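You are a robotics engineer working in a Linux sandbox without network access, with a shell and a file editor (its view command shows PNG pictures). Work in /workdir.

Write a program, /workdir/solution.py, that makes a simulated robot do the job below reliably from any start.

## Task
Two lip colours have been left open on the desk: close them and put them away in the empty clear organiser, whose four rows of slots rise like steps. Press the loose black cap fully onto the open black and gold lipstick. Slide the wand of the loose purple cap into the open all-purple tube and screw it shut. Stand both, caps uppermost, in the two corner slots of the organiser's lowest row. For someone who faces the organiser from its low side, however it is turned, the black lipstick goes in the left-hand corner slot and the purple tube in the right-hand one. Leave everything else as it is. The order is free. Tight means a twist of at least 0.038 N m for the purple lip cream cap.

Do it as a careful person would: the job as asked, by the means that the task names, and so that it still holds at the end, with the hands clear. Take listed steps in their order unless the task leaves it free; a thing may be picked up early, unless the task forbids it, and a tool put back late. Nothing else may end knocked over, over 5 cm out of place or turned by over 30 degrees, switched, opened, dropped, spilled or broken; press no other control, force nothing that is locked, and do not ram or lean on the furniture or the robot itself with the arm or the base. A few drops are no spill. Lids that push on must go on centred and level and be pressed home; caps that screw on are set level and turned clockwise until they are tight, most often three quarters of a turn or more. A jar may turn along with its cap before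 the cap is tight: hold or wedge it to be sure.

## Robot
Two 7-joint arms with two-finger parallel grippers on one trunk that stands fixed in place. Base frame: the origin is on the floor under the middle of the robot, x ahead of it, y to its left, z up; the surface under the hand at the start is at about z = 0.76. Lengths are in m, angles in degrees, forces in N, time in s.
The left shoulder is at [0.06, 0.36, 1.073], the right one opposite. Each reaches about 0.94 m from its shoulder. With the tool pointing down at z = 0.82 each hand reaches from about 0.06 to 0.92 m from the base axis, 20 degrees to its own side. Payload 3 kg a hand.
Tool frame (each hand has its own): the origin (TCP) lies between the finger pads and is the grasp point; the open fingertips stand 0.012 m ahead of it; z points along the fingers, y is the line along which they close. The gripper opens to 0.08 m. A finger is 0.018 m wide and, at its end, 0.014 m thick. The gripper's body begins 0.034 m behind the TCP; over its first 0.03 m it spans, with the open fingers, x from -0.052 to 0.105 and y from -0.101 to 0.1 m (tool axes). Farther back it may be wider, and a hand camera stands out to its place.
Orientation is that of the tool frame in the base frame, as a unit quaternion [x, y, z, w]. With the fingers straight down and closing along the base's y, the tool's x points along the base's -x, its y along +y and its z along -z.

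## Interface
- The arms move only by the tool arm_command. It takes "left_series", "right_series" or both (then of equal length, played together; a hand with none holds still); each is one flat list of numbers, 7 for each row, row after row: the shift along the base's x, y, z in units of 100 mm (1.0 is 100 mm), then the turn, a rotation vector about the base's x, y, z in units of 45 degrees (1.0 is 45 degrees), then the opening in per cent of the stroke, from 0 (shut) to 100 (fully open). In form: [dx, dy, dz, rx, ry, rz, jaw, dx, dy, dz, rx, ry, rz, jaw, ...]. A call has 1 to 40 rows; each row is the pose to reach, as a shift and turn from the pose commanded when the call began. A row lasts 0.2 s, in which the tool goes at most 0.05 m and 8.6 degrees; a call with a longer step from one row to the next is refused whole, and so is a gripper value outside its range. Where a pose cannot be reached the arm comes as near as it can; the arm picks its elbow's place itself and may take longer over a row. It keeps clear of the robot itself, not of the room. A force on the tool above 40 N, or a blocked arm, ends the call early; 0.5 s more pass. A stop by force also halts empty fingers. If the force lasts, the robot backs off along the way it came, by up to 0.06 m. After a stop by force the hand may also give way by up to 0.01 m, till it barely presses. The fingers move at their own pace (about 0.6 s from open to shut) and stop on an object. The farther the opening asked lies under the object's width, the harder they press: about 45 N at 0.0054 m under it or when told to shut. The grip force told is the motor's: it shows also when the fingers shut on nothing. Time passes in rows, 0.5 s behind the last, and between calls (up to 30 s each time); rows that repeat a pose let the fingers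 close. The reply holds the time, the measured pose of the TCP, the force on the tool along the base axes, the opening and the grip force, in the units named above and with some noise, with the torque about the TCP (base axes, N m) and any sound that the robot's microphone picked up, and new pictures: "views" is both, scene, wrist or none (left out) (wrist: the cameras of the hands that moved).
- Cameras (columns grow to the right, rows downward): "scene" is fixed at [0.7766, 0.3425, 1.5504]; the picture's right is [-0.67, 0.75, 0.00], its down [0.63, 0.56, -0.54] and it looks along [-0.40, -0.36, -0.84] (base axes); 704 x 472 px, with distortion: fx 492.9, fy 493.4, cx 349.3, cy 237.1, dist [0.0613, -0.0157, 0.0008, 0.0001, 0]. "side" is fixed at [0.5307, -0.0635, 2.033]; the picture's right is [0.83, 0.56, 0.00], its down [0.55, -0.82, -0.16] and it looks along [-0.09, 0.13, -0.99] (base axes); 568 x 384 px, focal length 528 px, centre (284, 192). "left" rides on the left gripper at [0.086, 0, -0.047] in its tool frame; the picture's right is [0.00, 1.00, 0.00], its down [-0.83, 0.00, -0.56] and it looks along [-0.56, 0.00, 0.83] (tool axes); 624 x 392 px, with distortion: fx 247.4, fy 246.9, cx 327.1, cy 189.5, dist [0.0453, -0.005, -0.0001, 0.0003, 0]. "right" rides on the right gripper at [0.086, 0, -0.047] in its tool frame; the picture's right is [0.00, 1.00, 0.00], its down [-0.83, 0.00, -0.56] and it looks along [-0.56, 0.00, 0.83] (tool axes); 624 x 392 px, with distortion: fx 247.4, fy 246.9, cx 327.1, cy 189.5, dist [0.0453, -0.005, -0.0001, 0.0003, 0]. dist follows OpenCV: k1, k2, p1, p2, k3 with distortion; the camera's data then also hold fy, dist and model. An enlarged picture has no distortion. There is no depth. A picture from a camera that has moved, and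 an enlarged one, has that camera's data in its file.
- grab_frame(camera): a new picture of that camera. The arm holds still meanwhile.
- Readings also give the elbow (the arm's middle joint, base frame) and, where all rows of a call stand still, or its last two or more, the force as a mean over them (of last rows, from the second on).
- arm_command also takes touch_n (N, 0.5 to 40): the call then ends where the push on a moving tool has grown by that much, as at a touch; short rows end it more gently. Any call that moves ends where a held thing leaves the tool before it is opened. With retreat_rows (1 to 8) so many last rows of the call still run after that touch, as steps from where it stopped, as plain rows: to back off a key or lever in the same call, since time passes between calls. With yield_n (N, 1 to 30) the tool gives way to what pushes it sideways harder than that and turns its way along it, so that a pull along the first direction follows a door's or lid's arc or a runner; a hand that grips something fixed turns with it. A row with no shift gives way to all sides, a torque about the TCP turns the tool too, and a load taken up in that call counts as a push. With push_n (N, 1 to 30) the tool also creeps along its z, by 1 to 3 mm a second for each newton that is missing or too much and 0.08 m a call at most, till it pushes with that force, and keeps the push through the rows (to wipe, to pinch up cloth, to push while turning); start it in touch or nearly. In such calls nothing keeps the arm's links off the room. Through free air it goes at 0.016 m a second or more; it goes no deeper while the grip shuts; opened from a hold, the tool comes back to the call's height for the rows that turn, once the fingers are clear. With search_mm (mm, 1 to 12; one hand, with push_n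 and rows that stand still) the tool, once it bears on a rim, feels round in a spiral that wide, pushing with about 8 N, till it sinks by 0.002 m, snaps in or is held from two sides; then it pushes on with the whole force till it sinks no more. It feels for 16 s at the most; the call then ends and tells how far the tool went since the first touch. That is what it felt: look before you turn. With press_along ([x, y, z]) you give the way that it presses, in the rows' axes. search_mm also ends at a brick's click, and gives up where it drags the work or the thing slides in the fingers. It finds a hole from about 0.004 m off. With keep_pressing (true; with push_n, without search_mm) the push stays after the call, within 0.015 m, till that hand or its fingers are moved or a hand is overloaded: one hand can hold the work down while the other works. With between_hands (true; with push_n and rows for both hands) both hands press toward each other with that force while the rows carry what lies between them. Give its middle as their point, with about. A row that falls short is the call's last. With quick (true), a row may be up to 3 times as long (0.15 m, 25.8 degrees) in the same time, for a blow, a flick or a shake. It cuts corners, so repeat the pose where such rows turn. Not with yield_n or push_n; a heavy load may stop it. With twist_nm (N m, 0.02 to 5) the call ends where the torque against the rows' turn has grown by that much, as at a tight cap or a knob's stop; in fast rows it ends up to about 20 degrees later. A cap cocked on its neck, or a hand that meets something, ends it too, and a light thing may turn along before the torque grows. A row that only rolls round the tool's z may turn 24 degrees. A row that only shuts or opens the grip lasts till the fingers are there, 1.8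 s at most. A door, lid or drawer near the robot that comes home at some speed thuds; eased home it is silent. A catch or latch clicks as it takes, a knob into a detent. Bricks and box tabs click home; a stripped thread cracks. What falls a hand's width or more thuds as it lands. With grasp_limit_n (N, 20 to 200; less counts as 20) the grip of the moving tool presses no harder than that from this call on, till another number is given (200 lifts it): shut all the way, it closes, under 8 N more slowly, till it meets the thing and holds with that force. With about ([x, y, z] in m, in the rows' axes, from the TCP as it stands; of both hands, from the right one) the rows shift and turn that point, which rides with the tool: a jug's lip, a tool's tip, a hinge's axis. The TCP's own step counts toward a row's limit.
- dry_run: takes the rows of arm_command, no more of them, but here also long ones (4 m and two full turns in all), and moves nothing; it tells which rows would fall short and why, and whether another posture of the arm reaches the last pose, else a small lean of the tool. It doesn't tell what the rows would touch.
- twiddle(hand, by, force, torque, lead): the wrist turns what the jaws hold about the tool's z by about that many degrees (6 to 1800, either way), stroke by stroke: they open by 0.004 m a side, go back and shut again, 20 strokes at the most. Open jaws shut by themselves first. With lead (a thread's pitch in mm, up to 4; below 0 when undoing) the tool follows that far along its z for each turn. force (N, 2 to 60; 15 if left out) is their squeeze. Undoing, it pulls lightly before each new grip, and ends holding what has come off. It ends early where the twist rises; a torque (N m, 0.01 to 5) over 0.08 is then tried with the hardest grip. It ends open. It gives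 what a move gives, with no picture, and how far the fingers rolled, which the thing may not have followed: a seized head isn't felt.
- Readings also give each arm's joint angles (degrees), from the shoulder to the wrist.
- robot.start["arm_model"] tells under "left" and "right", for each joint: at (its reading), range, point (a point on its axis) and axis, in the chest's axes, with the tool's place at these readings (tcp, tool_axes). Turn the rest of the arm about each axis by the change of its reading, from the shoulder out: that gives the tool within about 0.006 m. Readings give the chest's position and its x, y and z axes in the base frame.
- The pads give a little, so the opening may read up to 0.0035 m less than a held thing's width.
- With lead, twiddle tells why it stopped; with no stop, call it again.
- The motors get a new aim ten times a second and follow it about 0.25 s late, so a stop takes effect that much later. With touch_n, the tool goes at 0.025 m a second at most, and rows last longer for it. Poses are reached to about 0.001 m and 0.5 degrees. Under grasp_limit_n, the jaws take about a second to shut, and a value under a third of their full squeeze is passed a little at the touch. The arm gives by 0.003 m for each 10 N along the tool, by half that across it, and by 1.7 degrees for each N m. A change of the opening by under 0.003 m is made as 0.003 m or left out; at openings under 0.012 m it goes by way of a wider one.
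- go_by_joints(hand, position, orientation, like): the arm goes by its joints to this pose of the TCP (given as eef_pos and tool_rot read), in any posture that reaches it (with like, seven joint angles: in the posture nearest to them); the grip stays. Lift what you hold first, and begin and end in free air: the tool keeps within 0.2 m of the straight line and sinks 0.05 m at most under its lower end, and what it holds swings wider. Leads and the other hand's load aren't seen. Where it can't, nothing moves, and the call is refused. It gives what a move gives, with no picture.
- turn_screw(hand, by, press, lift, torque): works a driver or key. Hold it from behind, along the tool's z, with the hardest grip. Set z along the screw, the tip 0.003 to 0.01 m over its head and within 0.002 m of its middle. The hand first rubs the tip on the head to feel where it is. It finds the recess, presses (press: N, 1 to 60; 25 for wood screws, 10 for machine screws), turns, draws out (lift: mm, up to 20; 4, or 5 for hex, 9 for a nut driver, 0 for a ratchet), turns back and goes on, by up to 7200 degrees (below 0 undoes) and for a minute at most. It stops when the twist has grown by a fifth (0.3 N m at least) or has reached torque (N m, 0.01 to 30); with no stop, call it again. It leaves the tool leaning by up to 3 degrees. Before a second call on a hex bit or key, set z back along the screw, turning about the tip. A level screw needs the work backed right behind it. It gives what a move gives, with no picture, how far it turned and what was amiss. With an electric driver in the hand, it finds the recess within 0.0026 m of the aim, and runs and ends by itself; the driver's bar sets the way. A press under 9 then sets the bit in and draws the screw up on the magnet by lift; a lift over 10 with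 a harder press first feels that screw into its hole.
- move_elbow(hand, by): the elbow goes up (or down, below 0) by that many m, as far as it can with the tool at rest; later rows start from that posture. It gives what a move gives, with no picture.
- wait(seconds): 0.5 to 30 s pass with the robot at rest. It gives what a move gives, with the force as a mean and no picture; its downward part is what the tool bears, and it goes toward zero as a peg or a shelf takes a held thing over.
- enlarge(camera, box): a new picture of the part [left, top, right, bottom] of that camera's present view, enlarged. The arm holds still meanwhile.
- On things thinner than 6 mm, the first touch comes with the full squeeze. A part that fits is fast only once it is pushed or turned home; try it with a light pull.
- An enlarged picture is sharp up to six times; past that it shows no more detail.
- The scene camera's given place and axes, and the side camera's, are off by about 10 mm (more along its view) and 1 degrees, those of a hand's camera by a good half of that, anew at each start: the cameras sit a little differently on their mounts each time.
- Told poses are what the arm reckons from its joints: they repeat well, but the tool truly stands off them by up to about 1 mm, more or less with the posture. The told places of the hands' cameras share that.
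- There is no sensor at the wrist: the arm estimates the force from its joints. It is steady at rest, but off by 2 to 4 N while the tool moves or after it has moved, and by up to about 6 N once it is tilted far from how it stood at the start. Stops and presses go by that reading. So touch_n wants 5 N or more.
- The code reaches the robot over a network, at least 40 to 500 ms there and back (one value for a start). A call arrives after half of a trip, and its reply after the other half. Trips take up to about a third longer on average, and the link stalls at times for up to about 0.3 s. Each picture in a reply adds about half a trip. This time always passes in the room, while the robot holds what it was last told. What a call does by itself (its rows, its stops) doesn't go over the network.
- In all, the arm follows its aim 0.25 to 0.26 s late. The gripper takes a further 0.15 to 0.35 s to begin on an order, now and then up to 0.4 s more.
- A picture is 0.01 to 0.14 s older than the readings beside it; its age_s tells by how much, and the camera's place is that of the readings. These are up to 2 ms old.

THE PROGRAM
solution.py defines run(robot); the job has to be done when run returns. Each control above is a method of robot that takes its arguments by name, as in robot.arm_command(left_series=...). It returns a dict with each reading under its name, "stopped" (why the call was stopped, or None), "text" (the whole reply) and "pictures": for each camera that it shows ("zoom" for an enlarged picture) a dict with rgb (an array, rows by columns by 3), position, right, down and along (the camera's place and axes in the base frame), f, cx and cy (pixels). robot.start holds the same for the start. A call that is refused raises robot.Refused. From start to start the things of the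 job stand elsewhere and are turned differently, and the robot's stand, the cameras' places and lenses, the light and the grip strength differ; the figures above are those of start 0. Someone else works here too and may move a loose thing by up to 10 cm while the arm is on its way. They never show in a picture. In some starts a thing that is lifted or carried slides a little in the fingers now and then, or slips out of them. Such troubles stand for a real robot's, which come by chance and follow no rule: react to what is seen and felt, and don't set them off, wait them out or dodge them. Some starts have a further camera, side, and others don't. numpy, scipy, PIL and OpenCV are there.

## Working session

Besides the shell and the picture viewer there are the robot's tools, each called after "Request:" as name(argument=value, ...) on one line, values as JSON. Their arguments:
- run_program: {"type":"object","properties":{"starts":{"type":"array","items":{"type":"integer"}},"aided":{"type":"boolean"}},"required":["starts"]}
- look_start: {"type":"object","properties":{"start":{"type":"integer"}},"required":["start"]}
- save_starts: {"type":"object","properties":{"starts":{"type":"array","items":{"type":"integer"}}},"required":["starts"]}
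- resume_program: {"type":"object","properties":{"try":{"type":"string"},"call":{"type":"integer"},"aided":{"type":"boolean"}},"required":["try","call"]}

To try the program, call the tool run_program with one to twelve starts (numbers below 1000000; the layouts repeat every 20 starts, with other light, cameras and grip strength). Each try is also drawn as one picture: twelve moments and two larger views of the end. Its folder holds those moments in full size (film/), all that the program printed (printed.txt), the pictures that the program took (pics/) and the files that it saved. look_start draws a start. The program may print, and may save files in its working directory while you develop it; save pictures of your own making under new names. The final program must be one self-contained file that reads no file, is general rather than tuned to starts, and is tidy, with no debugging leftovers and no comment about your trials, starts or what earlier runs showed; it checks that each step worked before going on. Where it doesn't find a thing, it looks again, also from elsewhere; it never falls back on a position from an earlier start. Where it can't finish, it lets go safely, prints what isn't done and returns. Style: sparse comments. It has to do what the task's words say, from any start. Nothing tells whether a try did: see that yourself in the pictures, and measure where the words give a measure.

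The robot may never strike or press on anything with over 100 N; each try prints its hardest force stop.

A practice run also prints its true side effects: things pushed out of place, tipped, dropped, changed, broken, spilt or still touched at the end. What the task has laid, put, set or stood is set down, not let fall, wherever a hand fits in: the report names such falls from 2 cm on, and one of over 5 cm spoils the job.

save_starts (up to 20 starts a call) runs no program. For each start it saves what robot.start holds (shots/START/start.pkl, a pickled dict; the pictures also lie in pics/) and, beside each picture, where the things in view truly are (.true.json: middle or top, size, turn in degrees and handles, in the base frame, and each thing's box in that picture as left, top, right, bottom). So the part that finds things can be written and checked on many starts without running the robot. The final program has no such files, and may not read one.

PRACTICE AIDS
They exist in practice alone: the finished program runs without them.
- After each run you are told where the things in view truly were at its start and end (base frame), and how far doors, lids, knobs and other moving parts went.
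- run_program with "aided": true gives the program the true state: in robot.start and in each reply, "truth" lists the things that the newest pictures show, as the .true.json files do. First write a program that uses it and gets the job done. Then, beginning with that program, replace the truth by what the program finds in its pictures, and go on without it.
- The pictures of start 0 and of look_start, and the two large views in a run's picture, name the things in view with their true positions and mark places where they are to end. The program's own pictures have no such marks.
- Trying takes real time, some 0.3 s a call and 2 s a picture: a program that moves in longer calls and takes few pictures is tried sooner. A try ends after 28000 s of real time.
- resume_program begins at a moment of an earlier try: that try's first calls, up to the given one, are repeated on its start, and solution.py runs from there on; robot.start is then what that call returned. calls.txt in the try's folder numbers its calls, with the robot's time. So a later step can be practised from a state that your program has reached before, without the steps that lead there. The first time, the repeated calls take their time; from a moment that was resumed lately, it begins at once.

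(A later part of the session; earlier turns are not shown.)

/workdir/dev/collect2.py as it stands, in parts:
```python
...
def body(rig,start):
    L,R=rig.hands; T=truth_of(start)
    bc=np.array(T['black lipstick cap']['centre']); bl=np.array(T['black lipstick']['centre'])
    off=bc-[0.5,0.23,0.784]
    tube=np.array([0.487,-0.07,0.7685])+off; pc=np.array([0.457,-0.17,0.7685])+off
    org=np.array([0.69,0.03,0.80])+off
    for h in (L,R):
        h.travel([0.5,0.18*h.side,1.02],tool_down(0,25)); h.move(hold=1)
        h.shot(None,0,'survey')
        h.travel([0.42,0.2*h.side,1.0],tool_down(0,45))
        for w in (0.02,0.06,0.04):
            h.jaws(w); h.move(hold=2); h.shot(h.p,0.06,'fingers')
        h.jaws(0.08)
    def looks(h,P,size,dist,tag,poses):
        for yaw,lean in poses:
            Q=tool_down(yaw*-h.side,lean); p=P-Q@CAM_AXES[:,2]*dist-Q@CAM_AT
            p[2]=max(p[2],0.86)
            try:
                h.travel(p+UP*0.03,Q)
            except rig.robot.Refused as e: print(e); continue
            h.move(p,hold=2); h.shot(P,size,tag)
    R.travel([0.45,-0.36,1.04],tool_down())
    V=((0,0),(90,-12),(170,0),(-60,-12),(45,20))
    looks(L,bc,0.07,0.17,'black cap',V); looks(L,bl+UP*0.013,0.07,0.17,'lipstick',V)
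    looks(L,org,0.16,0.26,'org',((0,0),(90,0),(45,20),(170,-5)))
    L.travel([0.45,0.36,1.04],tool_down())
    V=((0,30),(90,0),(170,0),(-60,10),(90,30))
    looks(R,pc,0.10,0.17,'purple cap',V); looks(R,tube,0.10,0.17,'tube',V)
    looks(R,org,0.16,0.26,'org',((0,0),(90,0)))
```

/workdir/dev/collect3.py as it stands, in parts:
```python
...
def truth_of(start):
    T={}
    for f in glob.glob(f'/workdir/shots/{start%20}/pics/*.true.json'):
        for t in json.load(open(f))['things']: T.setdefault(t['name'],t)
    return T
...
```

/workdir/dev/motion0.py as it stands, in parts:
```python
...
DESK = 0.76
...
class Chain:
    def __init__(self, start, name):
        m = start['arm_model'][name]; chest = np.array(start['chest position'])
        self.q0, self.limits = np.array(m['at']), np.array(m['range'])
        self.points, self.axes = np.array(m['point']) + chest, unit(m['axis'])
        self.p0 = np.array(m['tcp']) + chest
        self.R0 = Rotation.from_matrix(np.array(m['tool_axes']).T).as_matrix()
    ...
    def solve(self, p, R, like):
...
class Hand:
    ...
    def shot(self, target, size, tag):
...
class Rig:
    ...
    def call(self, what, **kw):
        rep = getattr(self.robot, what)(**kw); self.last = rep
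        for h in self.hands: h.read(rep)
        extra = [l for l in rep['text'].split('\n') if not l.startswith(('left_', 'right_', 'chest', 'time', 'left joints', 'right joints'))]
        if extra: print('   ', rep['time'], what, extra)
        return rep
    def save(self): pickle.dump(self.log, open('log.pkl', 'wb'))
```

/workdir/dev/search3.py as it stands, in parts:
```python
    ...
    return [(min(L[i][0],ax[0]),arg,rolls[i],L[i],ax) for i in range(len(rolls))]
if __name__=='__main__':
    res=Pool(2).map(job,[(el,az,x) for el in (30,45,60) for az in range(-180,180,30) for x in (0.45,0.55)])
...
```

View /workdir/pics/a.png

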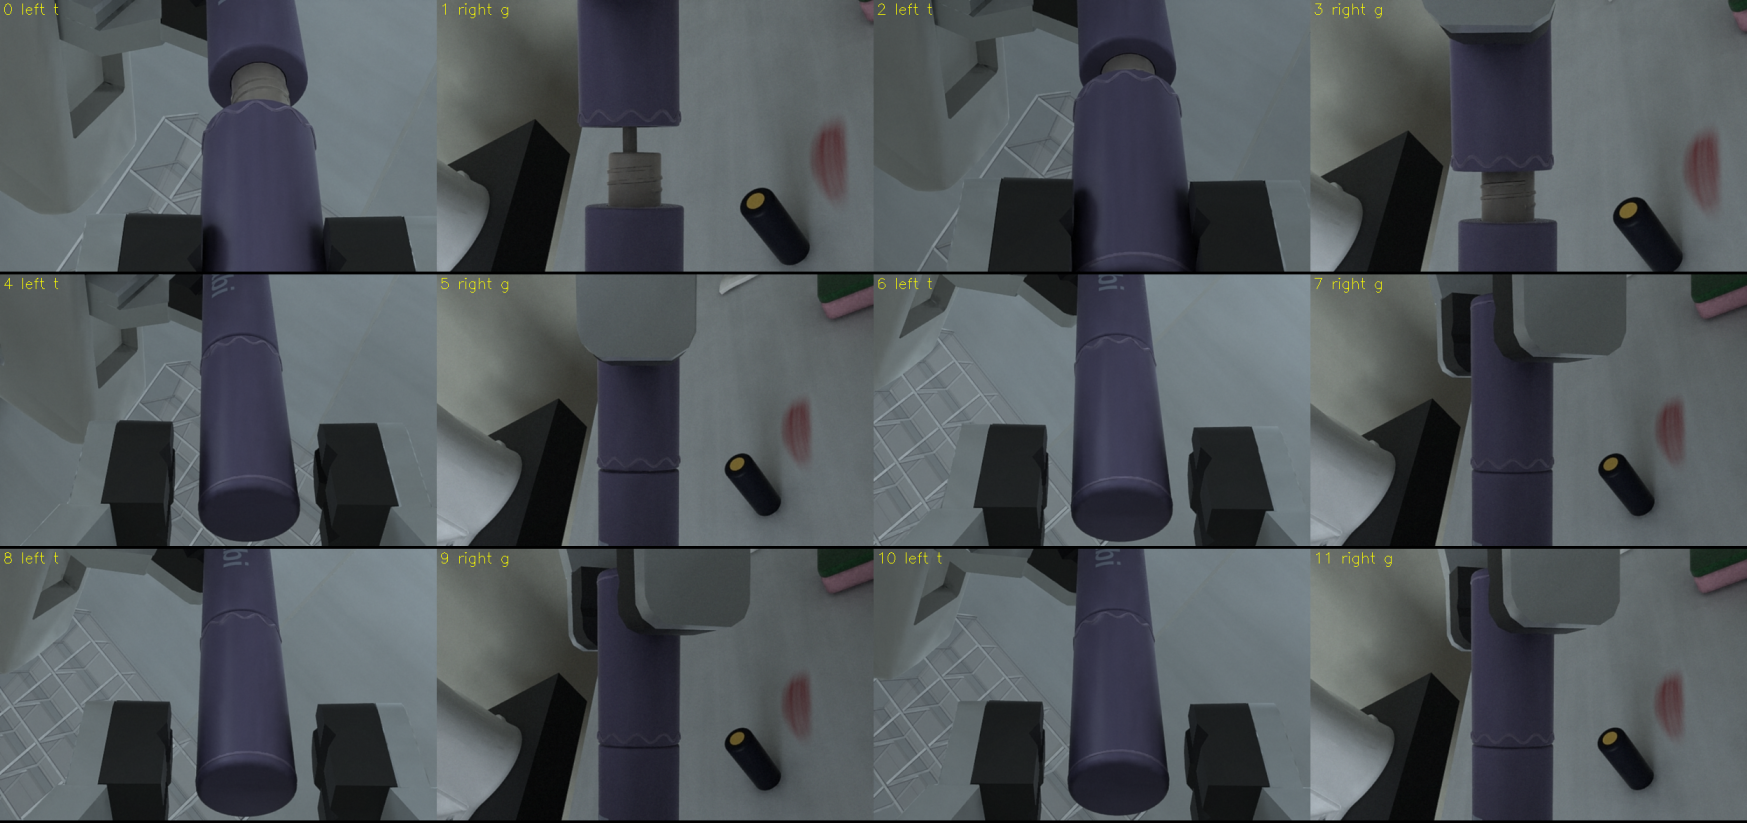

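```bash
cd /workdir; tail -16 runs/011_start1/calls.txt; cat > dev/res1.py <<'EOF'
def run(robot):
    rig=Rig(robot)
    try: body(rig)
    finally: rig.save()
def body(rig):
    L,R=rig.hands; neck=R.p+R.R@[0.045,0,0.033]
    for tq in (0.02,0.03,0.038,0.05,0.065,0.08,0.08,0.1,0.13,0.17,0.22,0.3,0.45):
        rep=rig.call('twiddle',hand='left',by=60,force=20,torque=tq,lead=2)
        rep=R.shot(neck,0.04,'g')
        print(tq,[(t['yaw'],t['tilt']) for t in rep['truth'] if t['name'].startswith('purple lip cream')],L.q[6])
EOF
cat dev/motion0.py dev/res1.py > solution.py
```

```text
85 95.0 s arm_command
86 95.9 s arm_command
87 95.9 s enlarge
88 96.0 s enlarge
89 155.8 s twiddle
90 155.8 s enlarge
91 155.9 s enlarge
92 169.3 s twiddle
93 169.3 s enlarge
94 169.4 s enlarge
95 180.5 s twiddle
96 180.6 s enlarge
97 180.6 s enlarge
98 192.6 s twiddle
99 192.7 s enlarge
100 192.8 s enlarge
```

Request:
resume_program(try="011_start1", call=91, aided=true)

```text
start 1: the program ran to its end; ended at 313 s after 26 calls; force stops 0; side effects: lip lavender is still touched; picture: runs/012_start1/film.png
truly, at the start (base frame, m): black lipstick middle [0.548, 0.164, 0.773], turned -66.0 degrees; front row first slot top [0.603, 0.043, 0.763], turned -90.0 degrees; purple lip cream middle [0.437, -0.12, 0.768], turned -90.0 degrees; front row sixth slot top [0.603, -0.082, 0.763], turned -90.0 degrees; highlighter middle [0.644, 0.252, 0.767], turned 92.0 degrees; black lipstick sleeve middle [0.548, 0.164, 0.8], turned to -0.0 degrees (shut 0.0, open 360.0); highlighter middle [0.65, 0.226, 0.767], turned 87.0 degrees; black lipstick bullet middle [0.548, 0.164, 0.799], slid to -0.0 (shut 0.0, open 0.011); sponge middle [0.57, 0.37, 0.773]; green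 highlighter cap middle [0.69, 0.253, 0.767], turned 92.0 degrees; highlighter middle [0.656, 0.2, 0.767], turned 82.0 degrees; pink highlighter cap middle [0.696, 0.223, 0.767], turned 87.0 degrees; yellow highlighter cap middle [0.701, 0.193, 0.767], turned 82.0 degrees; small white dish middle [0.73, 0.37, 0.775], turned -90.0 degrees; black lipstick cap middle [0.45, 0.18, 0.784], turned -90.0 degrees; white earphone case lid middle [0.8, 0.175, 0.781], turned to -0.0 degrees (shut 0.0, open 115.0)
truly, at the end (base frame, m): black lipstick middle [0.548, 0.164, 0.773], turned -66.0 degrees; front row first slot top [0.603, 0.043, 0.763], turned -90.0 degrees; purple lip cream middle [0.485, 0.01, 0.949], turned -34.0 degrees; front row sixth slot top [0.603, -0.082, 0.763], turned -90.0 degrees; purple lip cream cap middle [0.494, 0.024, 0.962], turned -128.0 degrees; black lipstick sleeve middle [0.548, 0.164, 0.8], turned to -0.0 degrees (shut 0.0, open 360.0); black lipstick bullet middle [0.548, 0.164, 0.799], slid to -0.0 (shut 0.0, open 0.011); clear lipstick organiser middle [0.64, -0.02, 0.791], turned -90.0 degrees; black lipstick cap middle [0.45, 0.18, 0.784], turned -90.0 degrees; highlighter middle [0.656, 0.2, 0.767], turned 82.0 degrees; highlighter middle [0.65, 0.226, 0.767], turned 87.0 degrees; highlighter middle [0.644, 0.252, 0.767], turned 92.0 degrees; yellow highlighter cap middle [0.701, 0.193, 0.767], turned 82.0 degrees; pink highlighter cap middle [0.696, 0.223, 0.767], turned 87.0 degrees; green highlighter cap middle [0.69, 0.253, 0.767], turned 92.0 degrees; crusted cream lip oil cap middle [0.709, -0.265, 0.768], turned 81.0 degrees
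truly, parts that move: black lipstick sleeve turns from 0 (shut) to 360 (open) degrees: -0 at the start, -0 to -0 on the way, -0 at the end; black lipstick bullet slides from 0 (shut) to 11 (open) mm: -0 at the start, -0 to -0 on the way, -0 at the end; white earphone case lid turns from 0 (shut) to 115 (open) degrees: -0 at the start, -0 to -0 on the way, -0 at the end
    169.0 twiddle ['fingers rolled: 20.0', 'strokes: 2', 'stopped: the twist at the wrist rose to the torque asked for']
0.02 [(-33.0, 50), (-91.0, 50)] -13.0
    180.5 twiddle ['fingers rolled: 2.0', 'strokes: 2', 'stopped: the twist at the wrist rose to the torque asked for']
0.03 [(-33.0, 50), (-101.0, 50)] -18.9
    192.8 twiddle ['fingers rolled: 2.0', 'strokes: 2', 'stopped: the twist at the wrist rose to the torque asked for']
0.038 [(-34.0, 50), (-112.0, 50)] -24.8
    204.2 twiddle ['fingers rolled: 2.0', 'strokes: 2', 'stopped: the twist at the wrist rose to the torque asked for']
0.05 [(-34.0, 50), (-119.0, 50)] -27.5
    215.9 twiddle ['fingers rolled: 2.0', 'strokes: 2', 'stopped: the twist at the wrist rose to the torque asked for']
0.065 [(-34.0, 50), (-122.0, 50)] -28.4
    227.3 twiddle ['fingers rolled: 2.0', 'strokes: 2', 'stopped: the twist at the wrist rose to the torque asked for']
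0.08 [(-34.0, 49), (-126.0, 49)] -33.9
    239.0 twiddle ['fingers rolled: 2.0', 'strokes: 2', 'stopped: the twist at the wrist rose to the torque asked for']
0.08 [(-34.0, 49), (-126.0, 49)] -40.8
    250.4 twiddle ['fingers rolled: 2.0', 'strokes: 2', 'stopped: the twist at the wrist rose to the torque asked for']
0.1 [(-34.0, 49), (-124.0, 49)] -48.6
    262.5 twiddle ['fingers rolled: 2.0', 'strokes: 2', 'stopped: the twist at the wrist rose to the torque asked for']
0.13 [(-34.0, 49), (-124.0, 49)] -58.3
    274.6 twiddle ['fingers rolled: 11.0', 'strokes: 2', 'stopped: the twist at the wrist rose to the torque asked for']
0.17 [(-34.0, 49), (-125.0, 50)] -79.1
    282.8 twiddle ['fingers rolled: 60.0', 'strokes: 1']
0.22 [(-35.0, 50), (-128.0, 50)] -138.3
    298.1 twiddle ['fingers rolled: 60.0', 'strokes: 2']
0.3 [(-34.0, 51), (-128.0, 51)] -137.2
    312.6 twiddle ['fingers rolled: 60.0', 'strokes: 2']
0.45 [(-34.0, 51), (-128.0, 51)] -136.2
```

```bash
mkdir -p /workdir/src; cd /workdir; cat > dev/vis0.py <<'EOF'
import numpy as np, cv2
from scipy.spatial.transform import Rotation
UP = np.array([0.0, 0.0, 1.0]); DESK = 0.76
def unit(v):
    v = np.asarray(v, float)
    return v / (np.linalg.norm(v, axis=-1, keepdims=True) + 1e-12)
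def dot(a, b): return (a * b).sum(-1, keepdims=True)
def spin(w): return Rotation.from_rotvec(w).as_matrix()

class View:
    def __init__(self, pic, white=(110, 110, 110)):
        self.rgb = pic['rgb'].astype(np.float32) / np.float32(white)
        self.f, self.centre = pic['f'], np.array([pic['cx'], pic['cy']])
        self.C = np.array(pic['position'], float)
        self.A = Rotation.from_matrix(np.column_stack([pic['right'], pic['down'], pic['along']])).as_matrix()
        self.soft = cv2.GaussianBlur(self.rgb, (0, 0), 0.8)
    def pixel(self, X):
        d = (X - self.C) @ self.A
        return self.centre + self.f * d[..., :2] / np.maximum(d[..., 2:], 1e-3)
    def inside(self, X, margin=3):
        uv = self.pixel(X)
        return ((uv > margin) & (uv < np.array(self.rgb.shape[1::-1]) - 1 - margin)).all(-1)
    def sample(self, image, X):
        uv = self.pixel(X).astype(np.float32)
        out = cv2.remap(image, uv.reshape(-1, uv.shape[-2], 2), None, cv2.INTER_LINEAR, borderMode=cv2.BORDER_REPLICATE)
        return out.reshape(X.shape[:-1] + image.shape[2:])
    def step(self, X):
        return ((X - self.C) @ self.A[:, 2]) / self.f

class Round:
    def __init__(self, pieces, rings=()):
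        self.pieces = pieces; rows = []
        for k, (h0, h1, r, f0, f1) in enumerate(pieces):
            lo, hi = h0 + (f0 or 0) + 0.6, h1 - (f1 or 0) - 0.6
            rows += [(h, r, 0, 0, t, k) for h in np.linspace(lo, hi, 8) for t in (-1, 1)]
            rows += [(h - end * f, r - f, f, end, t, k) for end, h, f in ((-1, h0, f0), (1, h1, f1)) if f is not None for t in np.linspace(-0.9, 0.9, 11)]
        rows += [(h, r, 0, 2, t, 10+k) for k,(h, r) in enumerate(rings) for t in np.linspace(-1, 1, 16, endpoint=False)]
        rows = np.array(rows)
        self.h, self.r, self.fillet = rows.T[:3, :, None] / 1000
        self.end, self.t = rows.T[3:5, :, None]; self.piece = rows[:, 5].astype(int)
    def outline(self, p, a, C):
        p, a = p[..., None, :], a[..., None, :]
        high = dot(C - p, a); out = C - p - high * a
        w = unit(out); s = np.cross(a, w)
        graze = np.arccos(np.minimum((self.r + self.fillet) / np.sqrt(dot(out, out)), 1))
        beyond = (high - self.h) * self.end > 0
        angle = np.where(self.end == 2, self.t * np.pi, np.where(beyond, np.pi - self.t * (np.pi - graze), self.t * graze))
        radial = np.cos(angle) * w + np.sin(angle) * s
        X = p + self.h * a + self.r * radial
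        N = unit(np.cross(np.where(self.end == 0, a, np.cross(a, radial)), X - C))
        N = N * np.sign(dot(N, radial + a * (self.end % 2) * self.end))
        return X + self.fillet * N, N
    def hides(self, p, a, X, C):
        ray = unit(C - X); d = X - p
        h, dh = d @ a, ray @ a + 1e-9
        d, ray = d - np.outer(h, a), ray - np.outer(dh, a)
        rr = dot(ray, ray)[:, 0] + 1e-9; mid = -dot(d, ray)[:, 0] / rr
        near = dot(d, d)[:, 0] - mid ** 2 * rr
        hidden = np.zeros(len(X), bool)
        for h0, h1, r, f0, f1 in self.pieces:
            cut = 0.15 + 0.3 * max(f0 or 0, f1 or 0)
            half = np.sqrt(np.maximum(((r - cut) / 1000) ** 2 - near, 0) / rr)
            t0, t1 = ((h0 + cut) / 1000 - h) / dh, ((h1 - cut) / 1000 - h) / dh
            hidden |= np.maximum(np.maximum(mid - half, np.minimum(t0, t1)), 0) < np.minimum(mid + half, np.maximum(t0, t1))
        return hidden

def edges(view, X, N, reach, ridge=0):
    step = view.step(X)[:, None]
    n = max(int(reach / step.mean()), 3) + 2; k = np.arange(-n, n + 1)
    T = unit(np.cross(N, X - view.C))
    line = X[:, None] + (k * step)[..., None] * N[:, None]
    prof = sum(view.sample(view.soft, line + (j * step * T)[:, None]) for j in (-2, 0, 2)) / 3
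    g = np.linalg.norm(prof[:, 2:] - prof[:, :-2], axis=-1); k = k[1:-1]
    peak = (g[:, 1:-1] >= g[:, 2:]) & (g[:, 1:-1] >= g[:, :-2])
    i = np.argmax(peak * np.sqrt(g[:, 1:-1]) * np.exp(-(k[1:-1] / n) ** 2), 1) + 1
    l, m, r = (g[np.arange(len(X)), i + j] for j in (-1, 0, 1))
    off = k[i] + np.clip(0.5 * (r - l) / (2 * m - l - r + 1e-6), -0.5, 0.5)
    return off * step[:, 0], m * peak.any(1)
EOF
cat > dev/calib.py <<'EOF'
import sys,pickle,json,glob; sys.path.insert(0,'/workdir/dev')
from vis0 import *
np.set_printoptions(precision=2,suppress=True,linewidth=160)
def truth_of(start):
    T={}
    for f in glob.glob(f'/workdir/shots/{start%20}/pics/*.true.json'):
        for t in json.load(open(f))['things']: T.setdefault(t['name'],t)
    return T
D=dict(bc_r=10,bc_L=48,bc_f=2.2,bc_f0=0.3,bc_disc=5,
 l_r=10,l_h=21,l_f0=1.0,l_f1=0.5,l_cr=8.5,l_ch=27,l_sr=7.7,l_sh=53,l_in=6.6,
 t_r=8.5,t_h=65.5,t_f0=1.0,t_f1=0.4,t_nr=4.5,t_nh=74,t_b=2.1,
 p_r=8.5,p_L=35,p_f=1.0,p_sr=1.1,p_dr=1.7,p_w=47)
def shapes(d):
    return {'black cap':Round([(0,d['bc_L'],d['bc_r'],d['bc_f0'],d['bc_f'])],[(d['bc_L'],d['bc_disc'])]),
    'lipstick':Round([(0,d['l_h'],d['l_r'],d['l_f0'],d['l_f1']),(d['l_h'],d['l_ch'],d['l_cr'],None,None),(d['l_ch'],d['l_sh'],d['l_sr'],None,0.3)],[(d['l_h'],d['l_cr'])]),
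    'tube':Round([(0,d['t_h'],d['t_r'],d['t_f0'],d['t_f1']),(d['t_h'],d['t_nh'],d['t_nr'],None,0.3)],[(d['t_nh'],d['t_b'])]),
    'purple cap':Round([(0,d['p_L'],d['p_r'],0.1,d['p_f']),(-35,0,d['p_sr'],None,None),(-44.5,-38,d['p_dr'],None,None),(-d['p_w'],-44.5,0.5,0.5,None)])}
def load(start):
    log=pickle.load(open(f'/workdir/runs/007_start{start}/log.pkl','rb')); T=truth_of(start)
    bc=np.array(T['black lipstick cap']['centre']); bl=np.array(T['black lipstick']['centre']); off=bc-[0.5,0.23,0.784]
    X=np.array([1.,0,0])
    things={'black cap':[np.r_[bc[:2],DESK],UP],'lipstick':[np.r_[bl[:2],DESK],UP],'tube':[np.array([0.45,-0.07,0.7685])+off,X],'purple cap':[np.array([0.451,-0.17,0.7685])+off,-X]}
    white={r['hand']:np.median(r['pic']['rgb'].reshape(-1,3),0) for r in log if r['tag']=='survey'}
    return log,things,white,off
def draw(v,X,ok=None,e=None,N=None,im=None):
    if im is None: im=np.clip(v.rgb[...,::-1]*130,0,255).astype(np.uint8).copy()
    for i,uv in enumerate(v.pixel(X)):
        if ok is not None and not ok[i]: continue
        cv2.circle(im,tuple(np.clip(uv*16,-1e6,1e6).astype(int).tolist()),20,(0,255,0),-1,cv2.LINE_AA,4)
        if e is not None: cv2.circle(im,tuple((v.pixel(X[i]+N[i]*e[i])*16).astype(int).tolist()),16,(0,0,255),-1,cv2.LINE_AA,4)
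    return im
def montage(ims,cols,sc=0.7,out='/workdir/pics/a.png'):
    M=np.zeros(((len(ims)+cols-1)//cols*392,cols*624,3),np.uint8)
    for k,im in enumerate(ims):
        y,x=divmod(k,cols); im=im[:392,:624]; M[y*392:y*392+im.shape[0],x*624:x*624+im.shape[1]]=im
    cv2.imwrite(out,cv2.resize(M,None,fx=sc,fy=sc,interpolation=cv2.INTER_AREA))
def coarse(v,S,p,a,tag):
    r,g,b=v.soft.transpose(2,0,1); 
    if tag in('black cap','lipstick'): m=((v.soft.max(2)<0.4)|((r-b)>0.25*r+0.02)).astype(np.float32)
    else: m=((b-g)>0.15*g+0.02).astype(np.float32)
    X,N=S.outline(p,a,v.C); k=(S.piece==0)|(tag=='lipstick'); X,N=X[k],N[k]
    gr=np.mgrid[-12:12.1:0.5,-12:12.1:0.5].reshape(2,-1).T/1000; sh=gr@v.A[:,:2].T
    sc=sum((v.sample(m,X-N*mm+sh[:,None])-v.sample(m,X+N*mm+sh[:,None])).mean(1) for mm in (0.001,0.002))
    return sh[sc.argmax()]
if __name__=='__main__':
    starts=[1,2,4,6,15,18]; S=shapes(D); recs=[]; TH={}
    for s in starts:
        log,things,white,off=load(s); TH[s]=things
        for r in log:
            if r['tag'] in S:
                v=View(r['pic'],white[r['hand']]); p,a=things[r['tag']]
                recs.append(dict(s=s,tag=r['tag'],hand=r['hand'],v=v,C0=v.C.copy(),A0=v.A.copy(),sh=coarse(v,S[r['tag']],p,a,r['tag'])))
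    keys=list(D); nd=len(keys); idx={}; sig=[0.5 if '_f' in k else 2.0 for k in keys]
    def block(key,s):
        if key not in idx: idx[key]=slice(len(sig),len(sig)+len(s)); sig.extend(s)
        return idx[key]
    for i,r in enumerate(recs):
        r['m']=block((r['s'],r['hand']),[6e-3]*3+[0.01]*3); r['n']=block(i,[4e-4]*3+[5e-4]*3)
        r['o']=block((r['s'],r['tag']),[4e-4,4e-4,1e-6,1e-6,1e-6,1e-6] if r['hand']=='left' else [5e-4,5e-4,1e-4,1e-6,2e-3,5e-3])
    sig=np.array(sig); x=np.zeros(len(sig))
    for r in recs: x[r['n']][:3]=-r['sh']@r['A0']
    for it,reach in enumerate([2,1.5,1,0.7,0.5,0.4,0.4,0.4]):
        d={k:D[k]+x[i] for i,k in enumerate(keys)}; S=shapes(d); SP=[shapes({**d,k:d[k]+0.01}) for k in keys]
        H=np.diag(1/sig**2); g=-x/sig**2; ims=[]; es=[]
        for r in recs:
            v=r['v']; c=x[r['m']]+x[r['n']]; v.C=r['C0']+r['A0']@c[:3]; v.A=r['A0']@spin(c[3:])
            p,a=TH[r['s']][r['tag']]; o=x[r['o']]; p=p+o[:3]; a=spin(o[3:])@a; sh=S[r['tag']]
            X,N=sh.outline(p,a,v.C); ok=v.inside(X)&~sh.hides(p,a,X,v.C)
            e,m=edges(v,X,N,reach/1000); w=ok*np.minimum(m/0.05,1)/(1+(e/(reach*0.0003))**2)**2/(1.5e-4)**2
            Jd=np.array([((q[r['tag']].outline(p,a,v.C)[0]-X)*N).sum(1)/0.01 for q in SP]).T
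            Jc=-np.c_[N@v.A,np.cross(X-v.C,N)@v.A]; Jo=np.c_[N,np.cross(X-p,N)]
            J=np.c_[Jd,Jc,Jc,Jo]; ii=np.r_[0:nd,r['m'],r['n'],r['o']]
            H[np.ix_(ii,ii)]+=J.T@(J*w[:,None]); g[ii]+=J.T@(w*e); es.append(e[ok])
            if r['s']==int(sys.argv[1]): ims.append(draw(v,X,ok,e,N))
        x+=np.linalg.solve(H,g); print(it,np.median(np.abs(np.concatenate(es)))*1000)
    sd=np.sqrt(np.diag(np.linalg.inv(H)))
    print({k:(round(float(D[k]+x[i]),2),round(float(sd[i]),2)) for i,k in enumerate(keys)})
    for k,sl in idx.items():
        if isinstance(k,tuple): print(k,x[sl][:3]*1000,np.degrees(x[sl][3:]), *((sd[sl][:3]*1000,np.degrees(sd[sl][3:])) if k[1] in('left','right') else ()))
    print('view rms',np.array([x[r['n']][:3]*1000 for r in recs]).std(0))
    pickle.dump(({k:D[k]+x[i] for i,k in enumerate(keys)},{k:x[sl] for k,sl in idx.items() if isinstance(k,tuple)}),open('/workdir/dev/calib.pkl','wb'))
    montage(ims,4)
EOF
time python dev/calib.py 4
```

```text
0 0.5027801057039742
1 0.2666090538455758
2 0.181399813019479
3 0.13036789750912134
4 0.10933981026571586
5 0.09886287930828744
6 0.09133113974512996
7 0.08208865428407999
{'bc_r': (9.91, 0.07), 'bc_L': (47.75, 0.33), 'bc_f': (2.45, 0.08), 'bc_f0': (0.46, 0.26), 'bc_disc': (5.04, 0.04), 'l_r': (9.9, 0.07), 'l_h': (21.07, 0.21), 'l_f0': (1.01, 0.27), 'l_f1': (0.39, 0.12), 'l_cr': (8.05, 0.06), 'l_ch': (27.0, 2.0), 'l_sr': (7.33, 0.05), 'l_sh': (52.63, 0.35), 'l_in': (6.6, 2.0), 't_r': (8.04, 0.04), 't_h': (63.46, 0.32), 't_f0': (2.64, 0.19), 't_f1': (0.82, 0.11), 't_nr': (4.32, 0.03), 't_nh': (71.92, 0.37), 't_b': (2.06, 0.07), 'p_r': (8.02, 0.05), 'p_L': (32.72, 0.18), 'p_f': (0.97, 0.12), 'p_sr': (1.1, 0.02), 'p_dr': (1.55, 0.01), 'p_w': (45.11, 0.24)}
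(1, 'left') [-4.58 -6.04 -6.63] [-1.36  0.29 -0.41] [0.45 0.49 1.33] [0.14 0.14 0.18]
(1, 'black cap') [-0.1  -0.91  0.  ] [ 0.  0. -0.]
(1, 'lipstick') [-0.06 -0.43 -0.  ] [0. 0. 0.]
(1, 'right') [2.68 0.6  4.94] [ 0.92  0.18 -0.03] [0.59 0.74 0.94] [0.25 0.2  0.17]
(1, 'purple cap') [0.67 0.84 0.06] [-0.   -0.02 -0.08]
(1, 'tube') [-0.67  0.79 -0.11] [-0.    0.17  0.23]
(2, 'left') [-3.76  3.35 -9.93] [-0.26 -0.11  0.29] [0.4  0.52 1.36] [0.15 0.12 0.16]
(2, 'black cap') [-0.8   0.88  0.  ] [ 0. -0.  0.]
(2, 'lipstick') [-0.56  0.92 -0.  ] [ 0. -0.  0.]
(2, 'right') [ 2.75 -0.55  9.88] [-0.21 -0.26  0.41] [0.44 0.63 0.9 ] [0.22 0.15 0.17]
(2, 'purple cap') [-1.18  0.25  0.01] [ 0.   -0.01  0.17]
(2, 'tube') [ 2.13  0.18 -0.02] [-0.    0.04  0.02]
(4, 'left') [ 0.4   3.08 -6.6 ] [ 0.02 -0.49 -0.14] [0.32 0.33 1.33] [0.09 0.1  0.13]
(4, 'black cap') [-0.06 -0.7   0.  ] [-0.  0. -0.]
(4, 'lipstick') [ 0.1  -0.81  0.  ] [-0.  0.  0.]
(4, 'right') [4.81 0.5  3.77] [ 0.45 -0.01  0.21] [0.4  0.57 0.93] [0.19 0.13 0.16]
(4, 'purple cap') [-1.28 -1.14  0.03] [-0.   -0.03 -0.11]
(4, 'tube') [ 0.51 -1.08 -0.07] [ 0.    0.11 -0.17]
(6, 'left') [ 2.12  1.59 -4.05] [-0.07  0.35 -0.19] [0.33 0.34 1.31] [0.09 0.1  0.14]
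(6, 'black cap') [1.  0.7 0. ] [-0. -0.  0.]
(6, 'lipstick') [ 0.95  0.47 -0.  ] [-0. -0. -0.]
(6, 'right') [1.12 0.16 7.34] [0.17 0.03 0.45] [0.43 0.57 0.92] [0.19 0.14 0.16]
(6, 'purple cap') [-0.28 -0.17  0.04] [ 0.   -0.02  0.08]
(6, 'tube') [ 1.2  -0.14 -0.08] [ 0.    0.08 -0.05]
(15, 'left') [-5.15  4.87 10.28] [ 1.32 -0.26 -0.17] [0.38 0.45 1.23] [0.15 0.13 0.17]
(15, 'black cap') [ 0.39 -0.63 -0.  ] [0. 0. 0.]
(15, 'lipstick') [ 0.46 -0.53  0.  ] [-0. -0. -0.]
(15, 'right') [-4.18  6.6   3.13] [ 0.59 -0.38  0.07] [0.45 0.83 0.94] [0.27 0.15 0.17]
(15, 'purple cap') [-1.03 -0.18  0.02] [-0.   -0.02 -0.01]
(15, 'tube') [ 0.65 -0.13 -0.06] [ 0.    0.06 -0.11]
(18, 'left') [ 9.67 -6.68  5.13] [-0.21  0.27  0.01] [0.33 0.31 1.25] [0.09 0.1  0.13]
(18, 'black cap') [-0.58 -0.66 -0.  ] [ 0.  0. -0.]
(18, 'lipstick') [-0.67 -0.63  0.  ] [-0.  0. -0.]
(18, 'right') [-0.11  4.99  8.41] [1.18 0.52 0.42] [0.4  0.65 0.9 ] [0.22 0.13 0.17]
(18, 'purple cap') [-0.99  0.73  0.13] [-0.    0.07  0.12]
(18, 'tube') [ 1.14  0.57 -0.14] [-0.    0.16  0.03]
view rms [0.45 0.82 0.23]
real	0m8.577s
user	0m7.808s
sys	0m1.086s
```

View /workdir/pics/a.png

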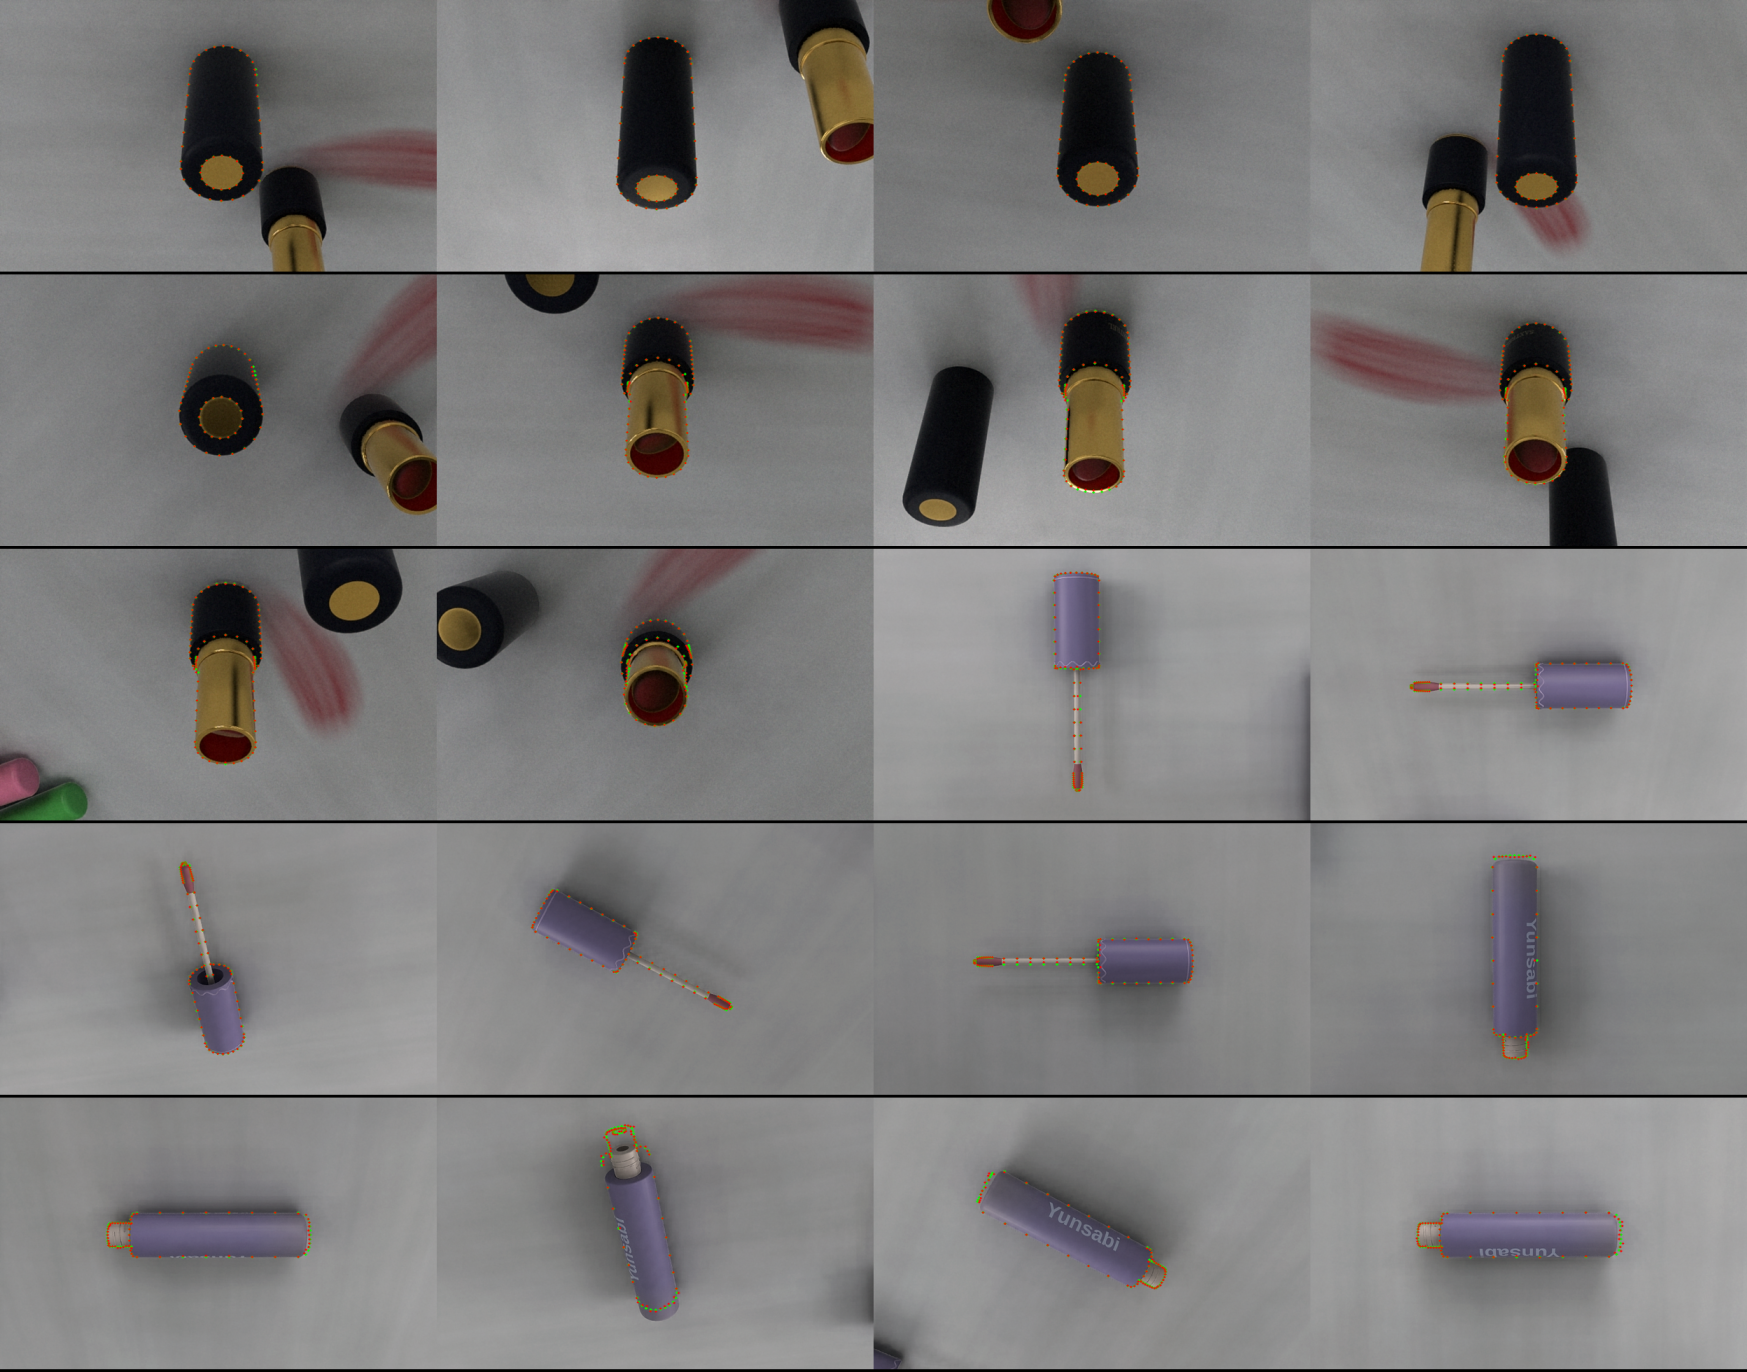

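```bash
cd /workdir; python - <<'EOF'
import pickle,cv2,numpy as np,json,glob
log=pickle.load(open('runs/007_start4/log.pkl','rb'))
ims=[]
for i in (18,19,21,32):
    im=log[i]['pic']['rgb'][...,::-1].astype(np.float32); m=np.median(im); ims.append(cv2.resize(np.clip((im-m)*2.5+120,0,255).astype(np.uint8),None,fx=1.4,fy=1.4,interpolation=cv2.INTER_CUBIC))
cv2.imwrite('pics/a.png',np.vstack([np.hstack(ims[:2]),np.hstack(ims[2:])]))
seen=set()
for f in glob.glob('shots/4/pics/*.true.json'):
    for t in json.load(open(f))['things']:
        if t['name'] not in seen and any(k in t['name'] for k in('black lip','purple lip','organ','slot')): seen.add(t['name']); print({k:v for k,v in t.items() if k!='box'})
EOF
```

```text
Traceback (most recent call last):
  File "<stdin>", line 5, in <module>
IndexError: list index out of range
```

View /workdir/pics/a.png

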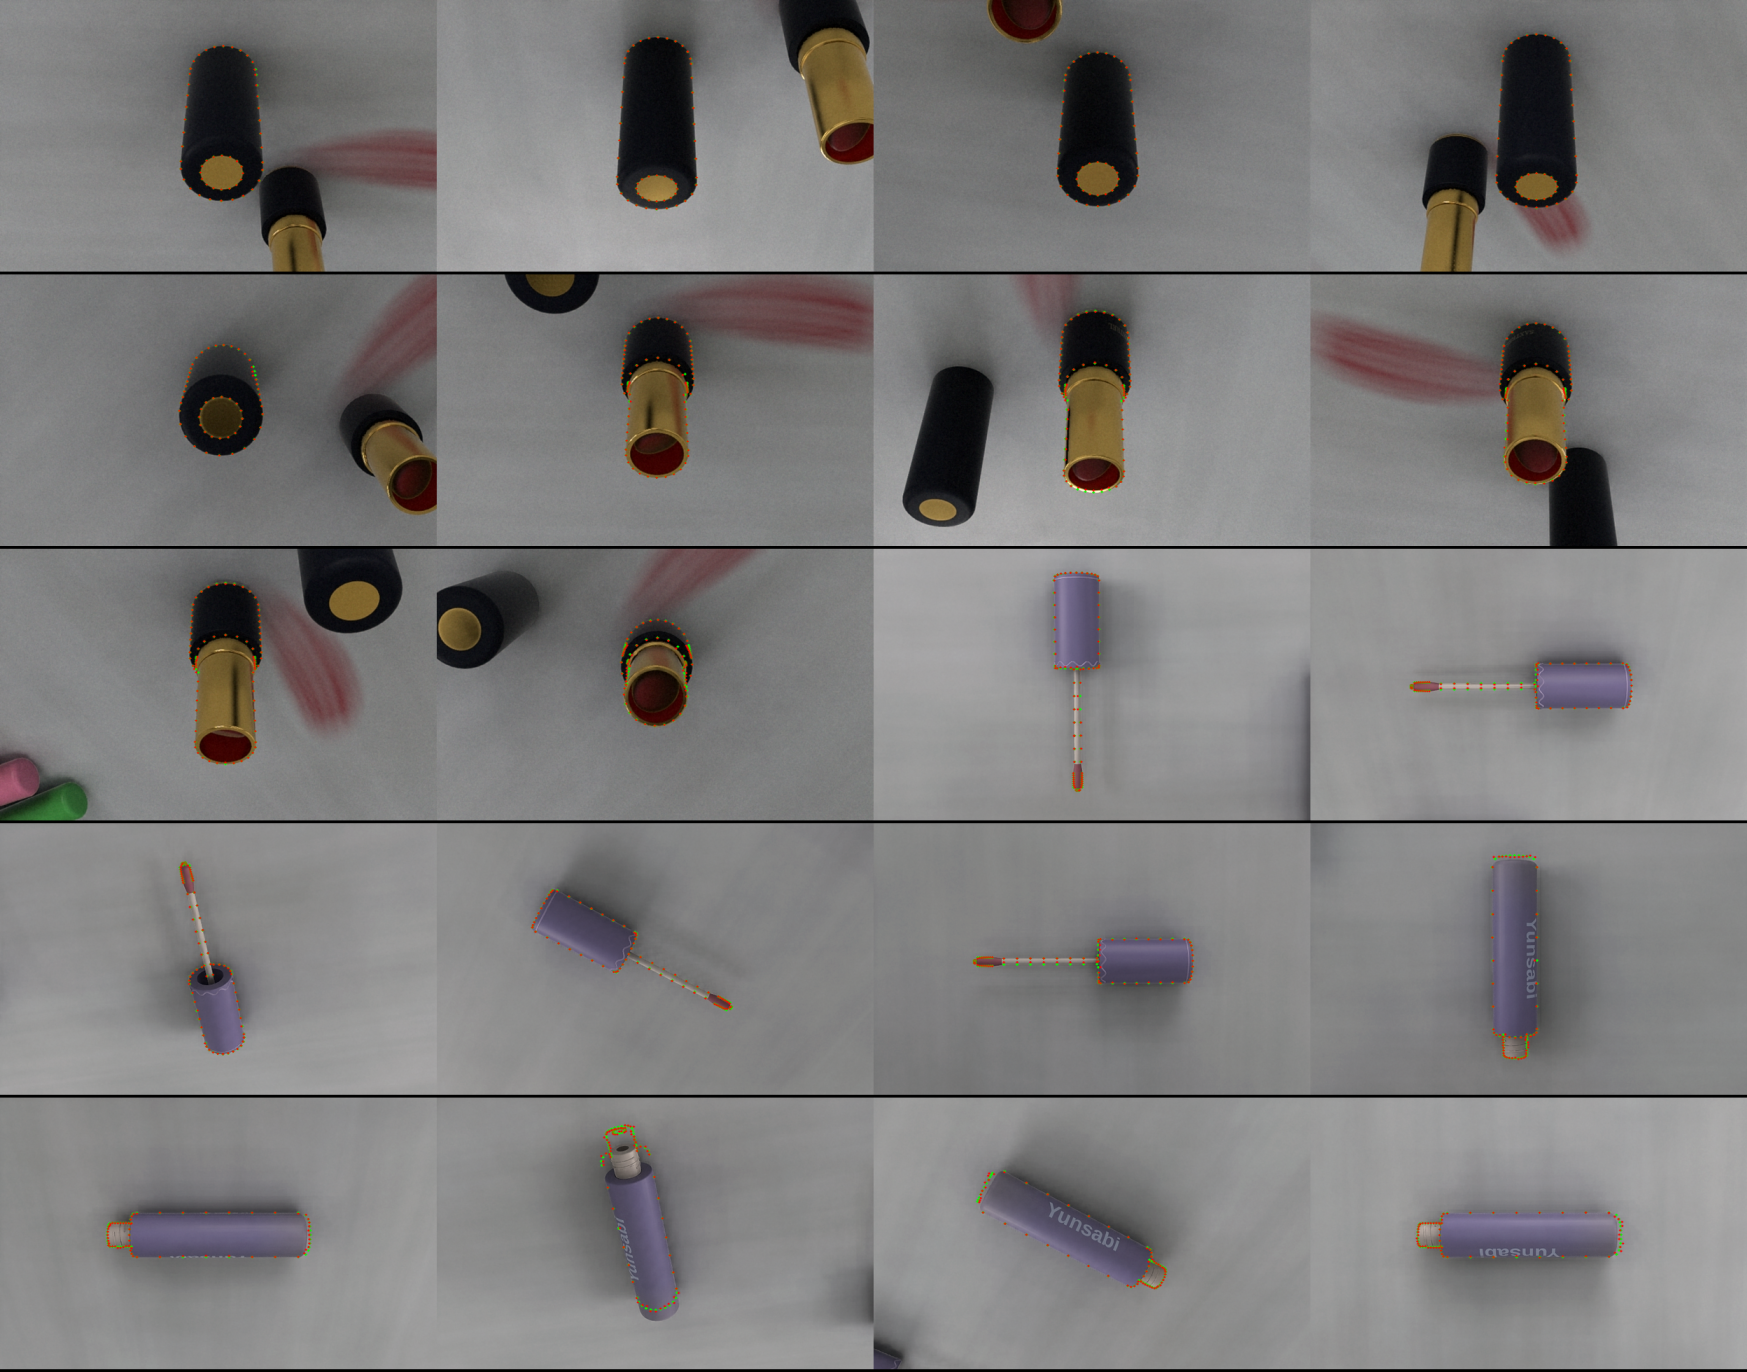

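```bash
cd /workdir; python - <<'EOF'
import pickle,cv2,numpy as np,json,glob
log=pickle.load(open('runs/007_start4/log.pkl','rb'))
ims=[]
o=[r for r in log if r['tag']=='org']; print(len(o))
for r in (o[0],o[1]):
    im=r['pic']['rgb'][...,::-1].astype(np.float32); m=np.median(im); ims.append(cv2.resize(np.clip((im-m)*2.5+120,0,255).astype(np.uint8),None,fx=1.4,fy=1.4,interpolation=cv2.INTER_CUBIC)[:540])
o=[r for r in log if r['tag']=='fingers']
for r in (o[0],o[4]):
    im=r['pic']['rgb'][...,::-1].astype(np.float32); ims.append(cv2.resize(np.clip((im/255)**0.6*290,0,255).astype(np.uint8),None,fx=1.4,fy=1.4,interpolation=cv2.INTER_CUBIC)[:540])
cv2.imwrite('pics/a.png',np.vstack([np.hstack(ims[:2]),np.hstack(ims[2:])]))
seen=set()
for f in glob.glob('shots/4/pics/*.true.json'):
    for t in json.load(open(f))['things']:
        if t['name'] not in seen and any(k in t['name'] for k in('black lip','purple lip','organ','slot')): seen.add(t['name']); print({k:v for k,v in t.items() if k!='box'})
EOF
```

```text
4
{'name': 'black lipstick', 'centre': [0.593, 0.252, 0.773], 'size': [0.02, 0.02, 0.027], 'yaw': 131.0, 'tilt': 0, 'foot_top_z': [0.76, 0.787]}
{'name': 'front row first slot', 'top': [0.703, 0.093, 0.763], 'size': [0.023, 0.023], 'yaw': -90.0}
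{'name': 'purple lip cream', 'centre': [0.537, -0.07, 0.768], 'size': [0.017, 0.017, 0.074], 'yaw': -90.0, 'tilt': 90, 'foot_top_z': [0.757, 0.78]}
{'name': 'front row sixth slot', 'top': [0.703, -0.032, 0.763], 'size': [0.023, 0.023], 'yaw': -90.0}
{'name': 'purple lip cream cap', 'centre': [0.507, -0.17, 0.768], 'size': [0.017, 0.017, 0.082], 'yaw': -90.0, 'tilt': 90, 'foot_top_z': [0.76, 0.777]}
{'name': 'black lipstick cap', 'centre': [0.55, 0.23, 0.784], 'size': [0.02, 0.02, 0.048], 'yaw': -90.0, 'tilt': 0, 'foot_top_z': [0.76, 0.808]}
{'name': 'black lipstick sleeve', 'centre': [0.593, 0.252, 0.8], 'moves': 'turns', 'axis': [0.0, 0.0, 1.0], 'pivot': [0.593, 0.252, 0.787], 'now': -0.0, 'shut_open': [0.0, 360.0]}
{'name': 'black lipstick bullet', 'centre': [0.593, 0.252, 0.799], 'moves': 'slides', 'axis': [0.0, 0.0, 1.0], 'now': -0.0, 'shut_open': [0.0, 0.011]}
```

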